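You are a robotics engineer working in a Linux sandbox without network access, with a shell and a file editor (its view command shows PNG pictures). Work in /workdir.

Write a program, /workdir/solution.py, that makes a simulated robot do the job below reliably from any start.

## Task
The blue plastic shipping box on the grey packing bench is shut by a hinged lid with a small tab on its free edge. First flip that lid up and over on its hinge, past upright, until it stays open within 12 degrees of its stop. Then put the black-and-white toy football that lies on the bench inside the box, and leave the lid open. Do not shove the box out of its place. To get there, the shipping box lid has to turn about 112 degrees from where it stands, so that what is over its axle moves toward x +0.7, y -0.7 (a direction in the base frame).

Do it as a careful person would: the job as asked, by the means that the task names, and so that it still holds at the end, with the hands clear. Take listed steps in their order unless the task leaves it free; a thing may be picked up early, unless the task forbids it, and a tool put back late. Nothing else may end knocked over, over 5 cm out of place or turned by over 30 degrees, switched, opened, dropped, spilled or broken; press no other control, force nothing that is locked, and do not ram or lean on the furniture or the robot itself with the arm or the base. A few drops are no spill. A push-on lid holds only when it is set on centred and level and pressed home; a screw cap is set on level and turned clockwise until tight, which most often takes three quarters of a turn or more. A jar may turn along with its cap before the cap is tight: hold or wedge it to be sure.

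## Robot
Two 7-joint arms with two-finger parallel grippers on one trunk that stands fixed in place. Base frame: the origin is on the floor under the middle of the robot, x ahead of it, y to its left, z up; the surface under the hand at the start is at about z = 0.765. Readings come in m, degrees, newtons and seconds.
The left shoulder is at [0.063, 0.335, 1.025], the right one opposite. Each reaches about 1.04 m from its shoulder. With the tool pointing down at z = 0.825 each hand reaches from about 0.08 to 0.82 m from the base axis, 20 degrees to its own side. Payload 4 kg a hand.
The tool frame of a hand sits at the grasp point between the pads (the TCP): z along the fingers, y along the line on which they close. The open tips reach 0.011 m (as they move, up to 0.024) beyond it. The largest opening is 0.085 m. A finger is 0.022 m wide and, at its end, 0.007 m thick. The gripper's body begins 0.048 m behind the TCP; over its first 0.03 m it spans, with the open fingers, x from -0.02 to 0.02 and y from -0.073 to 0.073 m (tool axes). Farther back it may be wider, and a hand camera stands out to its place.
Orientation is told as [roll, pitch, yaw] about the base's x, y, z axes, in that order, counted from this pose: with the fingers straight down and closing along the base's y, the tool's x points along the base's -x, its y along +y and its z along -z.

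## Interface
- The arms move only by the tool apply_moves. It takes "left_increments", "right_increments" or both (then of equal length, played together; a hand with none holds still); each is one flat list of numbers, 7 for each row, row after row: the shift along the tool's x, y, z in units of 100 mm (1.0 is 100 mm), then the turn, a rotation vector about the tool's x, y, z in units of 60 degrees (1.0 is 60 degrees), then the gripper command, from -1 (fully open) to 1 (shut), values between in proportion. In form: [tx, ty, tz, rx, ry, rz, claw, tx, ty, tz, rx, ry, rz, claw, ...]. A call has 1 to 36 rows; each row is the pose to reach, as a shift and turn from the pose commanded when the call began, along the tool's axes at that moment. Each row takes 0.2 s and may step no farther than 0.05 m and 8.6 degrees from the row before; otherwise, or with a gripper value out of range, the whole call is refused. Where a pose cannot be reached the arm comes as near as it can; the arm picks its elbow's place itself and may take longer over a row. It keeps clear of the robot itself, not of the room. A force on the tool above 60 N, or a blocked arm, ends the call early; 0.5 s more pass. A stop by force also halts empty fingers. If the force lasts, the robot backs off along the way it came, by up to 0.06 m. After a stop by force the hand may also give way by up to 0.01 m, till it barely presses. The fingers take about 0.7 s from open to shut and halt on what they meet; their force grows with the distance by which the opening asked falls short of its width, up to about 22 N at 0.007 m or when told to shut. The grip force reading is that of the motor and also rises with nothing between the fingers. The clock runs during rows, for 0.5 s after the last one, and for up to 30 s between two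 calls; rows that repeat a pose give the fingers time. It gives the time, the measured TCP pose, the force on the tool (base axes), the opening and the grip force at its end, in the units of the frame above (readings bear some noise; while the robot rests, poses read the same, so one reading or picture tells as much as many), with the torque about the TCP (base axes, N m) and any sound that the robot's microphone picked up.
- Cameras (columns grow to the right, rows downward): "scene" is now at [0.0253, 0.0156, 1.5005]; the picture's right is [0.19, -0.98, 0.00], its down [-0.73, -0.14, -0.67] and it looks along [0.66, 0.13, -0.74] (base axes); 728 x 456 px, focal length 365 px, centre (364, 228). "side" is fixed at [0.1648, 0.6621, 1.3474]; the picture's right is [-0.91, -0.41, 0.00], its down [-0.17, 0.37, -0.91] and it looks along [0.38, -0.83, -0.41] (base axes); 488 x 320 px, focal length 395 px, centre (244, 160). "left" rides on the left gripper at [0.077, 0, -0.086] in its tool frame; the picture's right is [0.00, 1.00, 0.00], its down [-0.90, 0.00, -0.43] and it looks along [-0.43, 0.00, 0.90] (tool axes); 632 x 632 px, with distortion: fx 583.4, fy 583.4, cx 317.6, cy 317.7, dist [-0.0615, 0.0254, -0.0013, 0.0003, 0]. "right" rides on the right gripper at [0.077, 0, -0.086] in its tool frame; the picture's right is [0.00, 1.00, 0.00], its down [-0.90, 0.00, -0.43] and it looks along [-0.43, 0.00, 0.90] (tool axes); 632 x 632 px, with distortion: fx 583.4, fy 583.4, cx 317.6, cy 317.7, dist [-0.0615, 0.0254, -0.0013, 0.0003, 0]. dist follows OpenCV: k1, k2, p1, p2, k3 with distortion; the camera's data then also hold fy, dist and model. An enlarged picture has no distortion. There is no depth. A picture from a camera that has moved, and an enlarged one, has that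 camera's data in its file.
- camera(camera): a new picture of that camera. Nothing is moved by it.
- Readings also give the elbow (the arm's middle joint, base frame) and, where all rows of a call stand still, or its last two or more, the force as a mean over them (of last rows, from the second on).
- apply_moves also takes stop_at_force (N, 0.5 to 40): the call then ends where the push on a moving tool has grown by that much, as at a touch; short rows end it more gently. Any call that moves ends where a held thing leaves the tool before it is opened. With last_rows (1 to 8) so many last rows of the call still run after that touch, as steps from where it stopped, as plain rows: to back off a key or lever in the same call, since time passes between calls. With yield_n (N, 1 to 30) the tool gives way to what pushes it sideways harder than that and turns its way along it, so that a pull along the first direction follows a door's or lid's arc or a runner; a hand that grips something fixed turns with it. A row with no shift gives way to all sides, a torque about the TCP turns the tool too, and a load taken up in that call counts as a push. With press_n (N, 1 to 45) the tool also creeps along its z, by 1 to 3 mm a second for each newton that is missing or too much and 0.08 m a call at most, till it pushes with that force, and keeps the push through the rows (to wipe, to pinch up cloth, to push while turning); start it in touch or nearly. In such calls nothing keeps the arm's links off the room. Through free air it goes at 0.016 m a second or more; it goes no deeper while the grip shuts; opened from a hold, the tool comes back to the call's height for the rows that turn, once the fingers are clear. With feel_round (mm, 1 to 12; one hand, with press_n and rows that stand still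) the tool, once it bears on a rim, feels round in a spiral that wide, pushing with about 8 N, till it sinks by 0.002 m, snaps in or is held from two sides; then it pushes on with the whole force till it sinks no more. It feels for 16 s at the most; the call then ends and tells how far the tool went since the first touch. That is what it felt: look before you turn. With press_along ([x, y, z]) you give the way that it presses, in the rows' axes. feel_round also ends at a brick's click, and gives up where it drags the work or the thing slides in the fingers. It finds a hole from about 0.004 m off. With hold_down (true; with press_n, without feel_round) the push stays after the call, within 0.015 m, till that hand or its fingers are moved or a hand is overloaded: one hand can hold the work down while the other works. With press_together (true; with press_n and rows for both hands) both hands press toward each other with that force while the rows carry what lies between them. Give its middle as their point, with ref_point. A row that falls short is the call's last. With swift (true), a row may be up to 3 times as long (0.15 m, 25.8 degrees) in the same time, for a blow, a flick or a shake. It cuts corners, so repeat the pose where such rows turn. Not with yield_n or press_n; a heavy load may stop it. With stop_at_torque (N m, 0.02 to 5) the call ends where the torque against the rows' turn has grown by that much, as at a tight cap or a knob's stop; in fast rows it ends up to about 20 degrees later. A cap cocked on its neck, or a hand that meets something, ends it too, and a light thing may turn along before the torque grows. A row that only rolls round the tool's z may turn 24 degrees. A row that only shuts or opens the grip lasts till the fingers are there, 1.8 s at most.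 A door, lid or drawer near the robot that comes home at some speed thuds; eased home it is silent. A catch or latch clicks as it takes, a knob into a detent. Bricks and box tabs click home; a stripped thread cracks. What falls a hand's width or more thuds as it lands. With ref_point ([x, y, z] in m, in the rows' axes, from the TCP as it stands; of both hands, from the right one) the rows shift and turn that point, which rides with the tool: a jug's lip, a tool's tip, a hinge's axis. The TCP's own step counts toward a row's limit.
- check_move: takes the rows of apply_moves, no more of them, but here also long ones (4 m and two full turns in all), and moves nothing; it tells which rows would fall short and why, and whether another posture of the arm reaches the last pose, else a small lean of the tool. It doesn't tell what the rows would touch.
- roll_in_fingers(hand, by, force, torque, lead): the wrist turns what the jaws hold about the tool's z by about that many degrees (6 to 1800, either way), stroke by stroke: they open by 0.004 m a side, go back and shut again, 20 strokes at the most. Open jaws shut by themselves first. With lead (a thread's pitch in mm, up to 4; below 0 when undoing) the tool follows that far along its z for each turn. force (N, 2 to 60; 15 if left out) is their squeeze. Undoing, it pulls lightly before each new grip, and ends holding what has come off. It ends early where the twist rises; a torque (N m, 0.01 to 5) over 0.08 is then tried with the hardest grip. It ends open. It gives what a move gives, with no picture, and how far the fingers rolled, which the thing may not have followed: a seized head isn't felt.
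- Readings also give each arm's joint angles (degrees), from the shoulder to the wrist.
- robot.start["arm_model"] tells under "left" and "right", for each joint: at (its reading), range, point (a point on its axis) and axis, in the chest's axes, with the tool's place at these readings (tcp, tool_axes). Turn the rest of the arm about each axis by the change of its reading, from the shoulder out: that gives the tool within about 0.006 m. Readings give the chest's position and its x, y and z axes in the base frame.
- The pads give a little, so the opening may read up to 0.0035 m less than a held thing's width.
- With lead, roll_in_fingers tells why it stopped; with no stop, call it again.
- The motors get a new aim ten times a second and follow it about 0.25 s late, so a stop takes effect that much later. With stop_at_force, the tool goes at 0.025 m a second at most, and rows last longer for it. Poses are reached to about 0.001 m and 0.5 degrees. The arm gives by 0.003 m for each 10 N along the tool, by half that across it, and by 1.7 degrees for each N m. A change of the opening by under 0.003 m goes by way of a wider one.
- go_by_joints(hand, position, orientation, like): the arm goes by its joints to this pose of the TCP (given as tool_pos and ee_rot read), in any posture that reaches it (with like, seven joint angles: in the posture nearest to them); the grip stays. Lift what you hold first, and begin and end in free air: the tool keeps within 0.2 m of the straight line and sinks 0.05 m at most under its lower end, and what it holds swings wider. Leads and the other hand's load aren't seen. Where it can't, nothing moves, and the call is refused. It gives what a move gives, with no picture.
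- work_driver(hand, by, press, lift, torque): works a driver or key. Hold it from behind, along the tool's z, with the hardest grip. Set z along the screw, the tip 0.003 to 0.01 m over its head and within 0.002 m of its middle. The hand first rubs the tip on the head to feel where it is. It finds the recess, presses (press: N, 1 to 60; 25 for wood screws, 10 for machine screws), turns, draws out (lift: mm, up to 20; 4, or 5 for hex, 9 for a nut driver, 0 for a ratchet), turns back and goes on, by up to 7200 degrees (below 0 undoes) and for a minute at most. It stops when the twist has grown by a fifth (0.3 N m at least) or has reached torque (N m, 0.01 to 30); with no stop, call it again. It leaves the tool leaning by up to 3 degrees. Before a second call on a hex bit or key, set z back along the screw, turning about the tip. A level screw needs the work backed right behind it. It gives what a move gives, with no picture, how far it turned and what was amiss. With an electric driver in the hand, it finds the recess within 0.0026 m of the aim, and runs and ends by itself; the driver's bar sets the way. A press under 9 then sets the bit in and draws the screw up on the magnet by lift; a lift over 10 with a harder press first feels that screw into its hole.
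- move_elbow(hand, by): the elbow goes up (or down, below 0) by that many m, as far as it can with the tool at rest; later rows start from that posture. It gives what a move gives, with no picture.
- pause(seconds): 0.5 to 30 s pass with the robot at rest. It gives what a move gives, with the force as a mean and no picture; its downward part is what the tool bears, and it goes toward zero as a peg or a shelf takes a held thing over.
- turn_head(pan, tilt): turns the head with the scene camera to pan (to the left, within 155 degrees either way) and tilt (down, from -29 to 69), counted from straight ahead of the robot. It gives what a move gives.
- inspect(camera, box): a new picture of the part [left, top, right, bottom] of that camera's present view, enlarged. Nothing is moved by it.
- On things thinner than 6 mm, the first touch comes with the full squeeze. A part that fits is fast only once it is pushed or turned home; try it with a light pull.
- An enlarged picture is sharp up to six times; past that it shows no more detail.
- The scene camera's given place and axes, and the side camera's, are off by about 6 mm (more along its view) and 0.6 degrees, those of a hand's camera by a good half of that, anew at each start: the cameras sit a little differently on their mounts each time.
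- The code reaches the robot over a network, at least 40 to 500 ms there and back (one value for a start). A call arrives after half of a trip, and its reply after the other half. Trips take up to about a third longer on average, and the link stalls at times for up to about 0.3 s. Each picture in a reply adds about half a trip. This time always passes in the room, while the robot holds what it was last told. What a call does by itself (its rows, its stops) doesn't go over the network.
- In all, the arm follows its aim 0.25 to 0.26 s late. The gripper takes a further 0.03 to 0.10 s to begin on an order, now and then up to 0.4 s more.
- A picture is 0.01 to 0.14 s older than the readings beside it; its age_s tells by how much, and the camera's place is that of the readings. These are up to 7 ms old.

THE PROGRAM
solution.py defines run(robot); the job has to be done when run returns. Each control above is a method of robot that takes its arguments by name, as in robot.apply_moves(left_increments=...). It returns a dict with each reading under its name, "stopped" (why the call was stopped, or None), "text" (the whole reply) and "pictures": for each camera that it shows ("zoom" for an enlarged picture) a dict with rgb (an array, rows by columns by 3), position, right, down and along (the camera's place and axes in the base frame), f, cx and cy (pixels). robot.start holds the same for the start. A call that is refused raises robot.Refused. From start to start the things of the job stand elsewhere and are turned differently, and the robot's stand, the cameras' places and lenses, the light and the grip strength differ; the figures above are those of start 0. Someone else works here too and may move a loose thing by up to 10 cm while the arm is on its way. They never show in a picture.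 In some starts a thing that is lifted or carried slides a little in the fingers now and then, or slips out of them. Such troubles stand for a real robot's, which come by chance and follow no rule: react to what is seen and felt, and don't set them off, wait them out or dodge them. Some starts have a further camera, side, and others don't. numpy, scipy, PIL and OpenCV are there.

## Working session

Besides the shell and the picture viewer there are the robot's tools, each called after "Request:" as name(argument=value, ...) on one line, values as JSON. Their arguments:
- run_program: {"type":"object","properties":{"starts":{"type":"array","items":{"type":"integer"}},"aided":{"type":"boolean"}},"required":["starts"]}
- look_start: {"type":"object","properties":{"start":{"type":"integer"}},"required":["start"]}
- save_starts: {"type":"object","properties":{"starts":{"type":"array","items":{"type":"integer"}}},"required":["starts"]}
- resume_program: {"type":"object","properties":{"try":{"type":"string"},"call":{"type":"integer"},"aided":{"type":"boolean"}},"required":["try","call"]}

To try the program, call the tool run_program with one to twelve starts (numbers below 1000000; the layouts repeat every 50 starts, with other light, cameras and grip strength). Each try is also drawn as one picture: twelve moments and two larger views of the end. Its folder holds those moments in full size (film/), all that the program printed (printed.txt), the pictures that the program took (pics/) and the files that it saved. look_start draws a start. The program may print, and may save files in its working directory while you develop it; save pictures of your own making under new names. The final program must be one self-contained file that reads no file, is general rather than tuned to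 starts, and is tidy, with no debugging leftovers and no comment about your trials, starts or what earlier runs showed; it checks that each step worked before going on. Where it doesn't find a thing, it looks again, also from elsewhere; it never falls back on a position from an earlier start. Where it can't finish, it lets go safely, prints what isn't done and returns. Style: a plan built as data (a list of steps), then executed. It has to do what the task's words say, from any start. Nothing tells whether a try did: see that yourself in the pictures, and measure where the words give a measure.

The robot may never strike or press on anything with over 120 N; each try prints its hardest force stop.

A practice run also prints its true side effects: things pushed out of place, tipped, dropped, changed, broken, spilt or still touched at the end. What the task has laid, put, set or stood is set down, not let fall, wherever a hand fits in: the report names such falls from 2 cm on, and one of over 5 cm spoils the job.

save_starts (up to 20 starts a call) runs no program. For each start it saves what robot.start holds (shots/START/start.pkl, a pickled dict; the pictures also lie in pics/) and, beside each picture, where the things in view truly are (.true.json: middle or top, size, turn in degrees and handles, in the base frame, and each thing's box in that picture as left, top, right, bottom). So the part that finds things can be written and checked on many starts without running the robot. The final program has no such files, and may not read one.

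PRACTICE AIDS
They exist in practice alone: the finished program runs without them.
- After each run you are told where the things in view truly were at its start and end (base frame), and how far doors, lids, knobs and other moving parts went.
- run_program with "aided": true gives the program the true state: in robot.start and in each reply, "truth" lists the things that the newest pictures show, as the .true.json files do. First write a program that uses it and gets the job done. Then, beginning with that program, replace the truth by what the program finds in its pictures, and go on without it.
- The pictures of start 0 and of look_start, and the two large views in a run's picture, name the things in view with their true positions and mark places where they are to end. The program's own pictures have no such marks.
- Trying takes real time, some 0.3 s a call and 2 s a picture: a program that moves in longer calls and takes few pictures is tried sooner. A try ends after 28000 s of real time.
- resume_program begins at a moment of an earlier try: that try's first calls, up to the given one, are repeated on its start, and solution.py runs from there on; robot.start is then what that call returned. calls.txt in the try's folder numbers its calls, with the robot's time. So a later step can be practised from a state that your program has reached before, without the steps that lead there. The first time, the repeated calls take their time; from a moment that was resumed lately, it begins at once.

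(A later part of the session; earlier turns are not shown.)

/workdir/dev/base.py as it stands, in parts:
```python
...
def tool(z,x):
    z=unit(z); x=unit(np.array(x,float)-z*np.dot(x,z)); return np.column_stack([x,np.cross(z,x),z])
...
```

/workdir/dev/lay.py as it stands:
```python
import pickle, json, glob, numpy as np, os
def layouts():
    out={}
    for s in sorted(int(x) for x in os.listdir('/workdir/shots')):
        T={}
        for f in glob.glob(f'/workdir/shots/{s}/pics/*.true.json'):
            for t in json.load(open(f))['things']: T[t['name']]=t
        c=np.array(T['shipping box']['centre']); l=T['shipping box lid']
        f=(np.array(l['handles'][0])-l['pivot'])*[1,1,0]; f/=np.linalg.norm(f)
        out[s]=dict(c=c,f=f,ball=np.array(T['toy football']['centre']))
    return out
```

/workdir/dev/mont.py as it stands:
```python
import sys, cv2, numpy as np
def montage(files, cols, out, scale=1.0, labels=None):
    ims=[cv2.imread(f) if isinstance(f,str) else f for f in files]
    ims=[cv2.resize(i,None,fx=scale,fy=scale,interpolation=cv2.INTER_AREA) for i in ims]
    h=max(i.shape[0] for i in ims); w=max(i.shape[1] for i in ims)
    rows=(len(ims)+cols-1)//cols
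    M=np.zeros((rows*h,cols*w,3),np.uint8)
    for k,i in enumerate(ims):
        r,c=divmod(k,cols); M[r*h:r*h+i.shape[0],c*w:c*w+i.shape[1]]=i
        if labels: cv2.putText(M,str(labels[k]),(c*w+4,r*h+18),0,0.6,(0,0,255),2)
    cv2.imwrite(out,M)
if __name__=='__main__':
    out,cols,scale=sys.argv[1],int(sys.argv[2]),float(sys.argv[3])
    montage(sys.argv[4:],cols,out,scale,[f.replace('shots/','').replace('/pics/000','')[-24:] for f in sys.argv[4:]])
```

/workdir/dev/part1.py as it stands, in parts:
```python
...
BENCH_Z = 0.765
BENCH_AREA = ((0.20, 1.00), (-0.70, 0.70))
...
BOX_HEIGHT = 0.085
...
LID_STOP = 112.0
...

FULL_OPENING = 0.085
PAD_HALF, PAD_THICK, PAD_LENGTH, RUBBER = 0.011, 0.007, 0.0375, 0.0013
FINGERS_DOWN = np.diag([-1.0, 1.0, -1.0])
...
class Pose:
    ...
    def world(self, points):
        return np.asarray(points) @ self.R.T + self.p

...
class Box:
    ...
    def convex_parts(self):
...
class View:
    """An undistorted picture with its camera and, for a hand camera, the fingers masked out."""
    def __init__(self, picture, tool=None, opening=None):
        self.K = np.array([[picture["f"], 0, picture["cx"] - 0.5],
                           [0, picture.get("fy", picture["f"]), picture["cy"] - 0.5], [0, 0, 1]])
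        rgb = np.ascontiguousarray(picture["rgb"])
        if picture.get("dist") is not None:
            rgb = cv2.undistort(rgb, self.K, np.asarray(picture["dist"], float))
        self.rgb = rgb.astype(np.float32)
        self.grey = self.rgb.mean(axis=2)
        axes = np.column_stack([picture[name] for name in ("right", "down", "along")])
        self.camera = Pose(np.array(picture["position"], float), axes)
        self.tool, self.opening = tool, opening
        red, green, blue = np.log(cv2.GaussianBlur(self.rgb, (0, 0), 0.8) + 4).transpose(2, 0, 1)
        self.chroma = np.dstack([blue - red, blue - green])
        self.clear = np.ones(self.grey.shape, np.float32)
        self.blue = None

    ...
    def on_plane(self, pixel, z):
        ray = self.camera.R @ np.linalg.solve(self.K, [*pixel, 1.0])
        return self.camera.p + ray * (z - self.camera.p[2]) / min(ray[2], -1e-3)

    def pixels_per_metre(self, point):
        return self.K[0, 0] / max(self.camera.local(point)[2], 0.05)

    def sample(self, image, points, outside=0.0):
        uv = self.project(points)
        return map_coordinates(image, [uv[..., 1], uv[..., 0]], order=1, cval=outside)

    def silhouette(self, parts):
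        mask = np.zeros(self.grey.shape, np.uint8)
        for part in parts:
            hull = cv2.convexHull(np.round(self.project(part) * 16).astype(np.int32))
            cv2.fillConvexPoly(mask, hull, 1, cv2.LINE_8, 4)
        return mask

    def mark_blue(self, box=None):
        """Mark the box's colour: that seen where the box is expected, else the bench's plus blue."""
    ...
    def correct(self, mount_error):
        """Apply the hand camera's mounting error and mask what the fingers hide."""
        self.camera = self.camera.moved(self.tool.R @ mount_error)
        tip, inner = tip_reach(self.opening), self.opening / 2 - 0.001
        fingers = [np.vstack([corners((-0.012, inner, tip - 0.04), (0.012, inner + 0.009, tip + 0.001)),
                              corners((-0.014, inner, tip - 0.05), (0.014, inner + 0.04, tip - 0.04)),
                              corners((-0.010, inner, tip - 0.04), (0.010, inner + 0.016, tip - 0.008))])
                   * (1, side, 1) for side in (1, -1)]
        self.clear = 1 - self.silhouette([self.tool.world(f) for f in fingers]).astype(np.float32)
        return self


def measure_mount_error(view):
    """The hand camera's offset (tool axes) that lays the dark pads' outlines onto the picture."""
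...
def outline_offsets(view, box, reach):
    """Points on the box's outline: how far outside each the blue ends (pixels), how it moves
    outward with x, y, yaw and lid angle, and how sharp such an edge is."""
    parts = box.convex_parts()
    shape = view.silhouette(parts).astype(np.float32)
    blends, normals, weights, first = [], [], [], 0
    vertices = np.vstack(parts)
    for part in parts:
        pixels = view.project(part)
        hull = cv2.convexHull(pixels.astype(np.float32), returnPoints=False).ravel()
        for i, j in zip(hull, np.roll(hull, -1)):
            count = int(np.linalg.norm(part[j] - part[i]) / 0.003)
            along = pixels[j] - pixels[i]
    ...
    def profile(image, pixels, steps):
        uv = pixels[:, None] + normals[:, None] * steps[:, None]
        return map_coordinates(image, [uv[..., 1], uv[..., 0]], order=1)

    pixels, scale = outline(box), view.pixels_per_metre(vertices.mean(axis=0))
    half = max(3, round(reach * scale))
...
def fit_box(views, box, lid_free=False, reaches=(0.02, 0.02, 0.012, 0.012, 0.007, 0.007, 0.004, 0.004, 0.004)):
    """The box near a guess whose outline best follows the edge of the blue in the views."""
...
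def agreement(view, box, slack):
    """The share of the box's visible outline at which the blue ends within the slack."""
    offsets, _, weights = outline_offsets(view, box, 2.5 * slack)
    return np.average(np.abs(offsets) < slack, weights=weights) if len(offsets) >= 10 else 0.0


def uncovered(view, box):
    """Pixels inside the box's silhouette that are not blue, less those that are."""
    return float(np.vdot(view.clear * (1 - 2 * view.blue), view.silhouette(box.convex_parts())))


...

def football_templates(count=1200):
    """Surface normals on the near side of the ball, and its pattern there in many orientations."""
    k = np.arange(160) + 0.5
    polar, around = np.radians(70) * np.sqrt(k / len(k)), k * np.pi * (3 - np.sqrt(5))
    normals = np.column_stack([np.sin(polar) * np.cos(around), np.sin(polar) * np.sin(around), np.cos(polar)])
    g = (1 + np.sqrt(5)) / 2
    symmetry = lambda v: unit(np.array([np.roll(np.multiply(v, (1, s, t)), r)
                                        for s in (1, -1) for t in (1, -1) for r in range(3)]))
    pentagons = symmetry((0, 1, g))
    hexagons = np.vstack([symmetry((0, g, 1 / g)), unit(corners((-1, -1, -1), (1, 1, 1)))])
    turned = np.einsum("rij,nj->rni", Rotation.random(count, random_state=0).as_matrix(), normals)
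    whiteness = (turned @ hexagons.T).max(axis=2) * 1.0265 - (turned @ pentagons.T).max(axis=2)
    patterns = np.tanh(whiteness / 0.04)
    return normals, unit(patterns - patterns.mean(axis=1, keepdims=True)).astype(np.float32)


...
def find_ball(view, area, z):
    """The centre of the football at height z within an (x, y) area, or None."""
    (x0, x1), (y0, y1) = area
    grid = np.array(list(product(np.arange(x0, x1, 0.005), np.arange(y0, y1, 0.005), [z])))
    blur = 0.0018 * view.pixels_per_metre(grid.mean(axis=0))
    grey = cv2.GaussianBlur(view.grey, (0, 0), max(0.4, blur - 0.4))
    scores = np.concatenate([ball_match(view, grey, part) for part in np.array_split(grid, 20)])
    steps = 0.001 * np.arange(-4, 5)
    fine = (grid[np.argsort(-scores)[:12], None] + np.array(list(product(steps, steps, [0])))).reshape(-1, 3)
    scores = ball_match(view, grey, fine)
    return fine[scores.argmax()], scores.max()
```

```bash
cd /workdir; python3 - <<'E'
import sys; sys.path.insert(0,'dev')
from lay import *
d=pickle.load(open('shots/0/start.pkl','rb'))
print([k for k in d])
for h in ('left','right'):
    m=d['arm_model'][h]
    print(h, m if not isinstance(m,dict) else json.dumps(m)[:1500])
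for s in range(0,30,3):
    d=pickle.load(open(f'shots/{s}/start.pkl','rb'))
    print(s,d['left_tool_pos'],d['left_ee_rot'],d['left_joint angles'],d['right_tool_pos'],d['right_ee_rot'],d['right_joint angles'],d['chest position'])
names=set()
for f in glob.glob('shots/*/pics/*.true.json'):
    for t in json.load(open(f))['things']: names.add(t['name'])
print(names)
print(json.load(open('shots/0/pics/000_scene.true.json')))
for s,L in layouts().items(): print(s,L['c'][:2],round(np.degrees(np.arctan2(L['f'][1],L['f'][0]))),L['ball'][:2])
E
cat runs/$(ls runs | tail -1)/calls.txt | head -30; ls runs | tail -5
```

```text
['stopped', 'text', 'time_s', 'left_tool_pos', 'left_ee_rot', 'left_wrist_force', 'left_moment', 'left_opening', 'left_grip_force', 'left_joint angles', 'left_elbow', 'right_tool_pos', 'right_ee_rot', 'right_wrist_force', 'right_moment', 'right_opening', 'right_grip_force', 'right_joint angles', 'right_elbow', 'chest position', 'chest axes', 'head pan, tilt', 'pictures', 'arm_model']
left {"at": [31.83, 2.57, 1.43, 73.06, -0.06, 104.37, 149.6], "range": [[-175.0, 175.0], [-126.0, 126.0], [-175.0, 175.0], [2.0, 145.0], [-175.0, 175.0], [-117.0, 117.0], [-175.0, 175.0]], "point": [[0.06, 0.33, -0.1284], [0.0628, 0.3346, 0.0], [0.0742, 0.335, 0.2102], [0.079, 0.3245, 0.4203], [0.2499, 0.2168, 0.4721], [0.3383, 0.1647, 0.4984], [0.3382, 0.1646, 0.3309]], "axis": [[0.0, 0.0, -1.0], [0.5274, 0.8496, 0.0], [0.0381, -0.0236, 0.999], [0.506, 0.8625, 0.0011], [0.8354, -0.4904, 0.2483], [0.5062, 0.8624, 0.0002], [0.0002, 0.0001, -1.0]], "slides": [false, false, false, false, false, false, false], "tcp": [0.3383, 0.1646, 0.1889], "tool_axes": [[-1.0, 0.0002, -0.0002], [0.0002, 1.0, 0.0001], [0.0002, 0.0001, -1.0]]}
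right {"at": [1.49, 17.75, -35.39, 75.9, 10.17, 89.48, 144.33], "range": [[-175.0, 175.0], [-126.0, 126.0], [-175.0, 175.0], [2.0, 145.0], [-175.0, 175.0], [-117.0, 117.0], [-175.0, 175.0]], "point": [[0.06, -0.33, -0.1284], [0.0601, -0.3354, 0.0], [0.1244, -0.3401, 0.2004], [0.1849, -0.3333, 0.4019], [0.3506, -0.2067, 0.4011], [0.4366, -0.1448, 0.4001], [0.4365, -0.1447, 0.2327]], "axis": [[0.0, 0.0, 1.0], [-0.026, 0.9997, 0.0], [-0.3048, -0.0079, -0.9524], [-0.5725, 0.8007, 0.1766], [-0.8125, -0.5829, 0.0091], [-0.583, 0.8125, 0.0], [-0.0001, -0.0001, 1.0]], "slides": [false, false, false, false, false, false, false], "tcp": [0.4365, -0.1446, 0.0906], "tool_axes": [[-1.0, 0.0002, -0.0001], [0.0002, 1.0, 0.0001], [0.0001, 0.0001, -1.0]]}
0 [0.3383, 0.1644, 1.2137] [0.0, 0.0, 0.0] [31.8, 2.6, 1.4, 73.1, -0.1, 104.4, 149.6] [0.4364, -0.1448, 1.1154] [0.0, 0.0, 0.0] [1.5, 17.8, -35.4, 75.9, 10.2, 89.5, 144.3] [-0.0001, -0.0002, 1.0249]
3 [0.2962, 0.3515, 1.2334] [0.0, 0.0, 0.0] [-71.7, -12.7, -45.6, 78.3, -9.6, 110.4, -156.6] [0.3732, 0.0483, 1.1154] [0.0, 0.0, 0.0] [52.5, 24.8, 3.9, 61.8, -1.7, 93.4, 131.0] [0.0, -0.0003, 1.0248]
6 [0.3692, 0.274, 1.1768] [0.0, 0.0, 0.0] [4.3, 0.5, -5.7, 82.1, 0.0, 97.5, 170.0] [0.373, -0.0493, 1.1888] [0.1, 0.0, -0.1] [13.7, 20.9, -47.1, 60.7, 15.6, 104.1, 125.0] [0.0001, 0.0002, 1.0249]
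9 [0.4055, 0.3621, 1.1673] [0.0, -0.1, 0.0] [110.2, -27.7, 77.9, 81.0, 27.9, 103.5, 153.2] [0.3738, -0.0421, 1.1724] [0.0, 0.0, 0.0] [38.8, 16.2, -5.4, 64.2, 1.5, 99.7, 136.3] [-0.0, -0.0, 1.0247]
12 [0.3831, 0.2545, 1.1698] [0.0, 0.0, 0.0] [-50.4, 15.5, -83.8, 79.6, 15.6, 98.4, 149.2] [0.3717, -0.0582, 1.1944] [0.0, 0.0, 0.0] [40.1, 14.8, -1.2, 61.9, 0.3, 103.3, 138.8] [-0.0, 0.0001, 1.0248]
15 [0.3566, 0.1204, 1.2072] [0.0, 0.0, 0.0] [31.3, 8.0, -4.6, 68.2, 0.7, 103.8, 144.3] [0.3424, -0.1557, 1.1959] [0.0, 0.0, 0.0] [31.9, 3.2, 0.5, 75.7, 0.0, 101.1, 148.6] [0.0001, -0.0, 1.0247]
18 [0.2723, 0.3706, 1.2291] [0.0, 0.0, 0.0] [-86.9, -19.2, -43.0, 81.4, -14.0, 112.3, -139.9] [0.3708, 0.0641, 1.1435] [0.0, 0.0, 0.0] [52.5, 27.1, 1.7, 53.0, -0.8, 99.9, 128.9] [-0.0002, 0.0, 1.0247]
21 [0.3702, 0.2725, 1.1971] [0.0, 0.0, 0.0] [8.8, 1.0, -1.5, 77.8, 0.0, 101.2, 169.8] [0.4466, -0.1089, 1.1156] [0.0, 0.0, 0.0] [12.8, 20.2, -25.9, 71.1, 8.7, 90.6, 142.8] [0.0002, 0.0002, 1.0248]
24 [0.446, 0.1123, 1.1154] [0.0, 0.0, 0.0] [13.5, 19.6, -24.0, 71.6, 7.8, 90.4, 143.8] [0.3648, -0.2803, 1.1761] [0.0, 0.0, -0.1] [108.9, -20.3, 71.5, 84.7, 19.6, 101.3, 145.5] [0.0001, -0.0, 1.0248]
27 [0.4541, 0.071, 1.1155] [0.0, 0.0, 0.0] [23.8, 22.9, -15.6, 65.8, 6.0, 92.0, 142.0] [0.323, -0.193, 1.2074] [0.0, 0.0, 0.0] [40.7, -1.7, 12.8, 78.5, 0.4, 103.1, 152.2] [0.0001, -0.0001, 1.0249]
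{'shipping box lid', 'shipping box', 'toy football'}
{'time_s': 0.0, 'things': [{'name': 'shipping box lid', 'centre': [0.544, 0.059, 0.853], 'handles': [[0.484, 0.116, 0.853]], 'moves': 'turns', 'axis': [0.69, 0.72, 0.0], 'pivot': [0.603, 0.002, 0.852], 'now': -0.0, 'shut_open': [0.0, 112.0], 'box': [334, 213, 439, 299]}, {'name': 'toy football', 'centre': [0.749, -0.033, 0.792], 'size': [0.055, 0.055, 0.055], 'yaw': -140.0, 'tilt': 0, 'foot_top_z': [0.765, 0.82], 'box': [417, 204, 437, 224]}, {'name': 'shipping box', 'centre': [0.546, 0.057, 0.807], 'size': [0.2, 0.15, 0.085], 'yaw': -134.0, 'tilt': 0, 'foot_top_z': [0.765, 0.85], 'box': [335, 241, 437, 318]}]}
0 [0.546 0.057] 136 [ 0.749 -0.033]
1 [0.468 0.189] -46 [ 0.541 -0.059]
2 [0.635 0.09 ] -94 [ 0.453 -0.32 ]
3 [0.594 0.396] 125 [0.37  0.063]
4 [ 0.809 -0.024] -4 [ 0.46 -0.18]
5 [0.58  0.117] -68 [ 0.788 -0.158]
6 [0.521 0.157] -86 [ 0.791 -0.072]
7 [0.503 0.082] -142 [ 0.688 -0.381]
8 [0.853 0.13 ] 107 [ 0.39  -0.228]
9 [0.695 0.231] 134 [0.588 0.024]
10 [ 0.588 -0.026] 168 [ 0.757 -0.16 ]
11 [ 0.408 -0.094] 178 [ 0.683 -0.284]
12 [0.659 0.14 ] -60 [0.459 0.269]
13 [0.716 0.183] -81 [ 0.55 -0.26]
14 [0.724 0.094] 174 [ 0.55  -0.154]
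15 [0.594 0.037] -94 [ 0.517 -0.427]
16 [0.663 0.062] 162 [ 0.524 -0.316]
17 [0.641 0.164] 53 [ 0.653 -0.353]
18 [0.543 0.418] -58 [ 0.69  -0.005]
19 [0.643 0.107] -60 [ 0.505 -0.091]
20 [0.652 0.074] 29 [0.478 0.175]
21 [0.747 0.24 ] -24 [ 0.747 -0.203]
22 [0.458 0.039] 133 [ 0.522 -0.287]
23 [0.573 0.176] -137 [ 0.428 -0.162]
24 [ 0.606 -0.069] 169 [ 0.558 -0.355]
25 [0.575 0.067] -109 [ 0.694 -0.131]
26 [0.522 0.344] -110 [ 0.513 -0.024]
27 [ 0.638 -0.077] -44 [ 0.624 -0.309]
28 [0.502 0.305] 49 [ 0.687 -0.051]
29 [0.647 0.32 ] -49 [0.713 0.085]
1 2.6 s apply_moves
2 4.2 s apply_moves
3 5.5 s apply_moves
4 5.6 s inspect
5 8.6 s apply_moves
6 10.0 s apply_moves
7 10.1 s inspect
8 11.1 s apply_moves
9 12.5 s apply_moves
10 12.5 s inspect
11 13.9 s apply_moves
12 15.3 s apply_moves
13 15.6 s inspect
14 19.1 s apply_moves
15 23.4 s apply_moves
16 25.1 s apply_moves
17 25.1 s camera
18 26.5 s turn_head
007_start74
008_start11
008_start16
008_start24
009_start10
```

```bash
cd /workdir; cat > dev/t5.py <<'E'
import sys; sys.path.insert(0,'dev')
from part1 import *; from lay import *
from mont import montage
ims=[];lab=[]
LL=layouts()
for s in (5,21,10,7,17,6,0,29):
    d=pickle.load(open(f'shots/{s}/start.pkl','rb')); v=View(d['pictures']['scene']); b=LL[s]['ball']
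    g=np.arange(-0.2,0.2,0.0015)
    P=np.stack(np.broadcast_arrays(b[0]-g[:,None],b[1]-g[None,:],0.79),-1)
    im=np.dstack([v.sample(v.rgb[...,c],P) for c in (2,1,0)]).astype(np.uint8).copy()
    cv2.circle(im,(len(g)//2,len(g)//2),50,(0,0,255),1)
    ims.append(im); lab.append(s)
montage(ims,4,'dev/m1.png',1,lab)
E
python3 dev/t5.py
```

```text
(no output)
```

View /workdir/dev/m1.png

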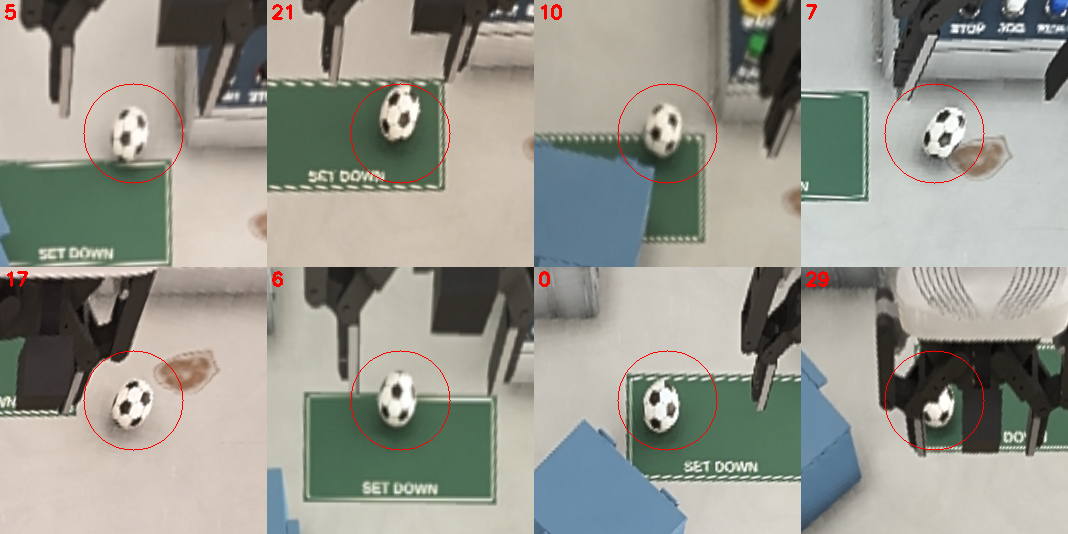

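```bash
cd /workdir; python3 - <<'E'
s=open('dev/part1.py').read()
old=s[s.index('def uncovered'):s.index('def football_templates')]
new='''def overlap(view, box, patch):
    """Intersection over union of the box's visible silhouette and a patch of the picture."""
    shape = view.silhouette(box.convex_parts()) & view.clear
    return np.count_nonzero(shape & patch) / max(np.count_nonzero(shape | patch), 1)


def on_bench(point):
    return all(low < value < high for value, (low, high) in zip(point, BENCH_AREA))


def middle_of(view, mask):
    """The point at half the box's height that lies behind the middle of a mask."""
    m = cv2.moments(mask, binaryImage=True)
    return view.on_plane(np.array([m["m10"], m["m01"]]) / max(m["m00"], 1), BENCH_Z + BOX_HEIGHT / 2)


def laid_on(view, patch, yaw, lid):
    """The box with this yaw and lid angle whose visible silhouette is centred on the patch."""
    target = place = middle_of(view, patch)
    for _ in range(2):
        shape = view.silhouette(Box(*place[:2], yaw, lid).convex_parts()) & view.clear
        place = place + np.clip(target - middle_of(view, shape), -0.1, 0.1)
    return Box(*place[:2], yaw, lid)


def search_box(view, expected=None):
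    """The box, shut or open, that best explains a blue patch in the picture, or None."""
    blue = (view.mark_blue(expected).blue > 0.5).astype(np.uint8) & view.clear
    count, labels, stats, _ = cv2.connectedComponentsWithStats(cv2.morphologyEx(blue, cv2.MORPH_OPEN, np.ones((3, 3))))
    best, best_score = None, BOX_MATCH
    for label in np.flatnonzero(stats[1:, cv2.CC_STAT_AREA] > 500) + 1:
        patch = (labels == label).astype(np.uint8)
        middle = middle_of(view, patch)
        if not on_bench(middle) or patch.sum() / view.pixels_per_metre(middle) ** 2 < 0.012:
            continue
        for half_turn, lid in product((0, 180), (0, 80, 105)):
            guesses = [laid_on(view, patch, half_turn + yaw, lid) for yaw in range(0, 180, 20)]
            box = fit_box([view], max(guesses, key=lambda b: overlap(view, b, patch)), lid_free=lid > 0)
            score = agreement(view, box, 0.005) * overlap(view, box, patch)
            if score > best_score and (lid == 0 or 30 < box.lid < LID_STOP + 8):
                best, best_score = box, score
    return best


'''
s=s.replace(old,new)
s=s.replace("self.clear = np.ones(self.grey.shape, np.float32)","self.clear = np.ones(self.grey.shape, np.uint8)")
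s=s.replace("self.clear = 1 - self.silhouette([self.tool.world(f) for f in fingers]).astype(np.float32)","self.clear = 1 - self.silhouette([self.tool.world(f) for f in fingers])")
s=s.replace("return map_coordinates(image, [uv[..., 1], uv[..., 0]], order=1)\n\n    pixels, scale","return map_coordinates(image, [uv[..., 1], uv[..., 0]], order=1, output=float)\n\n    pixels, scale")
s=s.replace("shape = view.silhouette(parts).astype(np.float32)","shape = view.silhouette(parts)")
s=s.replace("FULL_OPENING = 0.085","BOX_MATCH, BALL_MATCH = 0.5, 0.7  # least scores that count as found\n\nFULL_OPENING = 0.085")
s=s.replace("    return fine[scores.argmax()], scores.max()","    return fine[scores.argmax()] if scores.max() > BALL_MATCH else None")
open('dev/part1.py','w').write(s)
E
cat > dev/t6.py <<'E'
import sys; sys.path.insert(0,'dev')
from part1 import *; from lay import *
import time
def tool_of(d,h): return Pose(np.array(d[h+'_tool_pos']),Rotation.from_euler('xyz',d[h+'_ee_rot'],degrees=True).as_matrix()@FINGERS_DOWN)
for s,L in layouts().items():
    d=pickle.load(open(f'shots/{s}/start.pkl','rb'))
    tb=Box(L['c'][0],L['c'][1],np.degrees(np.arctan2(L['f'][1],L['f'][0]))-90,0)
    line=f'{s:2d}'
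    for cam in ('scene','left'):
        if cam=='scene': v=View(d['pictures'][cam]); ex=None
        else: v=View(d['pictures'][cam],tool_of(d,cam),d[cam+'_opening']); v.correct(measure_mount_error(v)[0]); ex=Box(tb.x+0.06,tb.y-0.05,tb.yaw+5,0)
        t=time.time(); b=search_box(v,ex); t=time.time()-t
        if b is None: line+=f' | {cam} None'+' '*36
        else: line+=f' | {cam} {1000*(b.x-tb.x):4.0f} {1000*(b.y-tb.y):4.0f} {(b.yaw-tb.yaw+180)%360-180:6.1f} lid {b.lid:4.0f} a {agreement(v,b,0.005):.2f} o {overlap(v,b,(v.blue>0.5).astype(np.uint8)&v.clear):.2f} {t:.1f}s'
    print(line)
E
python3 dev/t6.py
```

```text
 0 | scene  -10    7   -0.8 lid    0 a 0.87 o 0.49 0.3s | left    3   -2    0.2 lid    0 a 0.98 o 0.97 0.4s
 1 | scene    5   10   -0.1 lid    0 a 0.97 o 0.51 0.3s | left    0    1    0.1 lid    0 a 0.99 o 0.96 0.4s
 2 | scene    2    5    0.0 lid    0 a 0.98 o 0.50 0.3s | left    1    4    0.5 lid    0 a 0.99 o 0.96 0.4s
 3 | scene   12   -0   -0.1 lid    0 a 0.98 o 0.54 0.3s | left    6   -5    0.1 lid    0 a 1.00 o 0.97 0.4s
 4 | scene   -7   -6    0.7 lid    0 a 0.97 o 0.42 0.3s | left    3   -4  179.1 lid  105 a 1.00 o 0.99 0.5s
 5 | scene   -8    5    0.9 lid    0 a 0.88 o 0.60 0.3s | left    6   -3  180.0 lid  105 a 1.00 o 0.98 0.4s
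 6 | scene    1    8   -0.2 lid    0 a 0.97 o 0.54 0.3s | left   -0    5    0.2 lid    0 a 0.89 o 0.93 0.4s
 7 | scene   -3   -8   -0.2 lid    0 a 0.98 o 0.73 0.3s | left    1    2   -0.3 lid    0 a 0.97 o 0.96 0.4s
 8 | scene  -10   -9   -1.7 lid    0 a 0.78 o 0.41 0.5s | left    1   -2  178.1 lid   82 a 0.93 o 0.92 0.6s
 9 | scene   14    4   -0.5 lid    0 a 0.92 o 0.25 1.0s | left    3   -3    0.5 lid    0 a 1.00 o 0.97 0.5s
10 | scene    7    5    0.1 lid    0 a 0.97 o 0.44 0.3s | left    1    1    0.5 lid    0 a 0.99 o 0.99 0.4s
11 | scene    9   -1   -0.4 lid    0 a 1.00 o 0.69 0.3s | left   -0   -2    0.3 lid    0 a 0.98 o 0.97 0.4s
12 | scene   -8  -11    0.4 lid    0 a 0.87 o 0.42 0.6s | left    1   -1    1.0 lid    0 a 0.92 o 0.94 0.4s
13 | scene    5    0   -0.1 lid    0 a 0.97 o 0.50 0.6s | left    3    4   -0.8 lid    0 a 0.98 o 0.96 0.4s
14 | scene   -7    3    1.4 lid    0 a 0.96 o 0.44 0.3s | left    4    1    0.7 lid    0 a 1.00 o 0.98 0.4s
15 | scene    9    6   -0.4 lid    0 a 0.97 o 0.74 0.3s | left    2   -0   -0.1 lid    0 a 0.99 o 0.97 0.5s
16 | scene   -8  -10   -0.5 lid    0 a 0.99 o 0.50 0.4s | left   -2   -3   -0.4 lid    0 a 0.99 o 0.96 0.4s
17 | scene  -15    5    0.7 lid    0 a 0.93 o 0.52 0.4s | left    0   -2    0.6 lid    0 a 0.92 o 0.95 0.4s
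18 | scene  -15    1    0.9 lid    0 a 0.80 o 0.45 0.8s | left   -1    2    0.3 lid    0 a 0.94 o 0.95 0.7s
19 | scene  -11   -5    0.7 lid    0 a 0.92 o 0.32 0.5s | left   -4    5    0.4 lid    0 a 0.80 o 0.92 0.6s
20 | scene   -1    3   -0.2 lid    0 a 0.93 o 0.43 0.5s | left    1   -2    0.0 lid    0 a 0.99 o 0.95 0.5s
21 | scene   29   14    0.3 lid    0 a 0.99 o 0.55 0.3s | left    2   -0    0.2 lid    0 a 0.99 o 0.97 0.4s
22 | scene    1   -2    0.1 lid    0 a 0.98 o 0.69 0.4s | left    3   -1    0.6 lid    0 a 0.97 o 0.97 0.6s
23 | scene   -6    9    0.2 lid    0 a 0.98 o 0.34 0.8s | left   -1    1   -0.3 lid    0 a 0.95 o 0.95 0.5s
24 | scene   -3  -15   -0.8 lid    0 a 0.95 o 0.42 0.4s | left   -1    0  179.5 lid   89 a 1.00 o 0.98 0.7s
25 | scene  -15   -5   -0.1 lid    0 a 0.95 o 0.47 0.5s | left    3   -3   -0.2 lid    0 a 0.97 o 0.97 0.4s
26 | scene  -14   -8    0.8 lid    0 a 0.90 o 0.47 0.6s | left   -2   -1   -0.4 lid    0 a 0.97 o 0.95 0.4s
27 | scene  -12    2    1.1 lid    0 a 0.86 o 0.81 0.3s | left   -1   -1   -1.0 lid    0 a 0.99 o 0.97 0.4s
28 | scene  -11   -1    0.5 lid    0 a 0.99 o 0.44 0.6s | left   -2    0   -1.0 lid    0 a 0.95 o 0.96 0.5s
29 | scene  -12   -3   -0.1 lid    0 a 0.77 o 0.35 0.3s | left   -5    2   -0.0 lid    0 a 0.92 o 0.94 0.4s
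```

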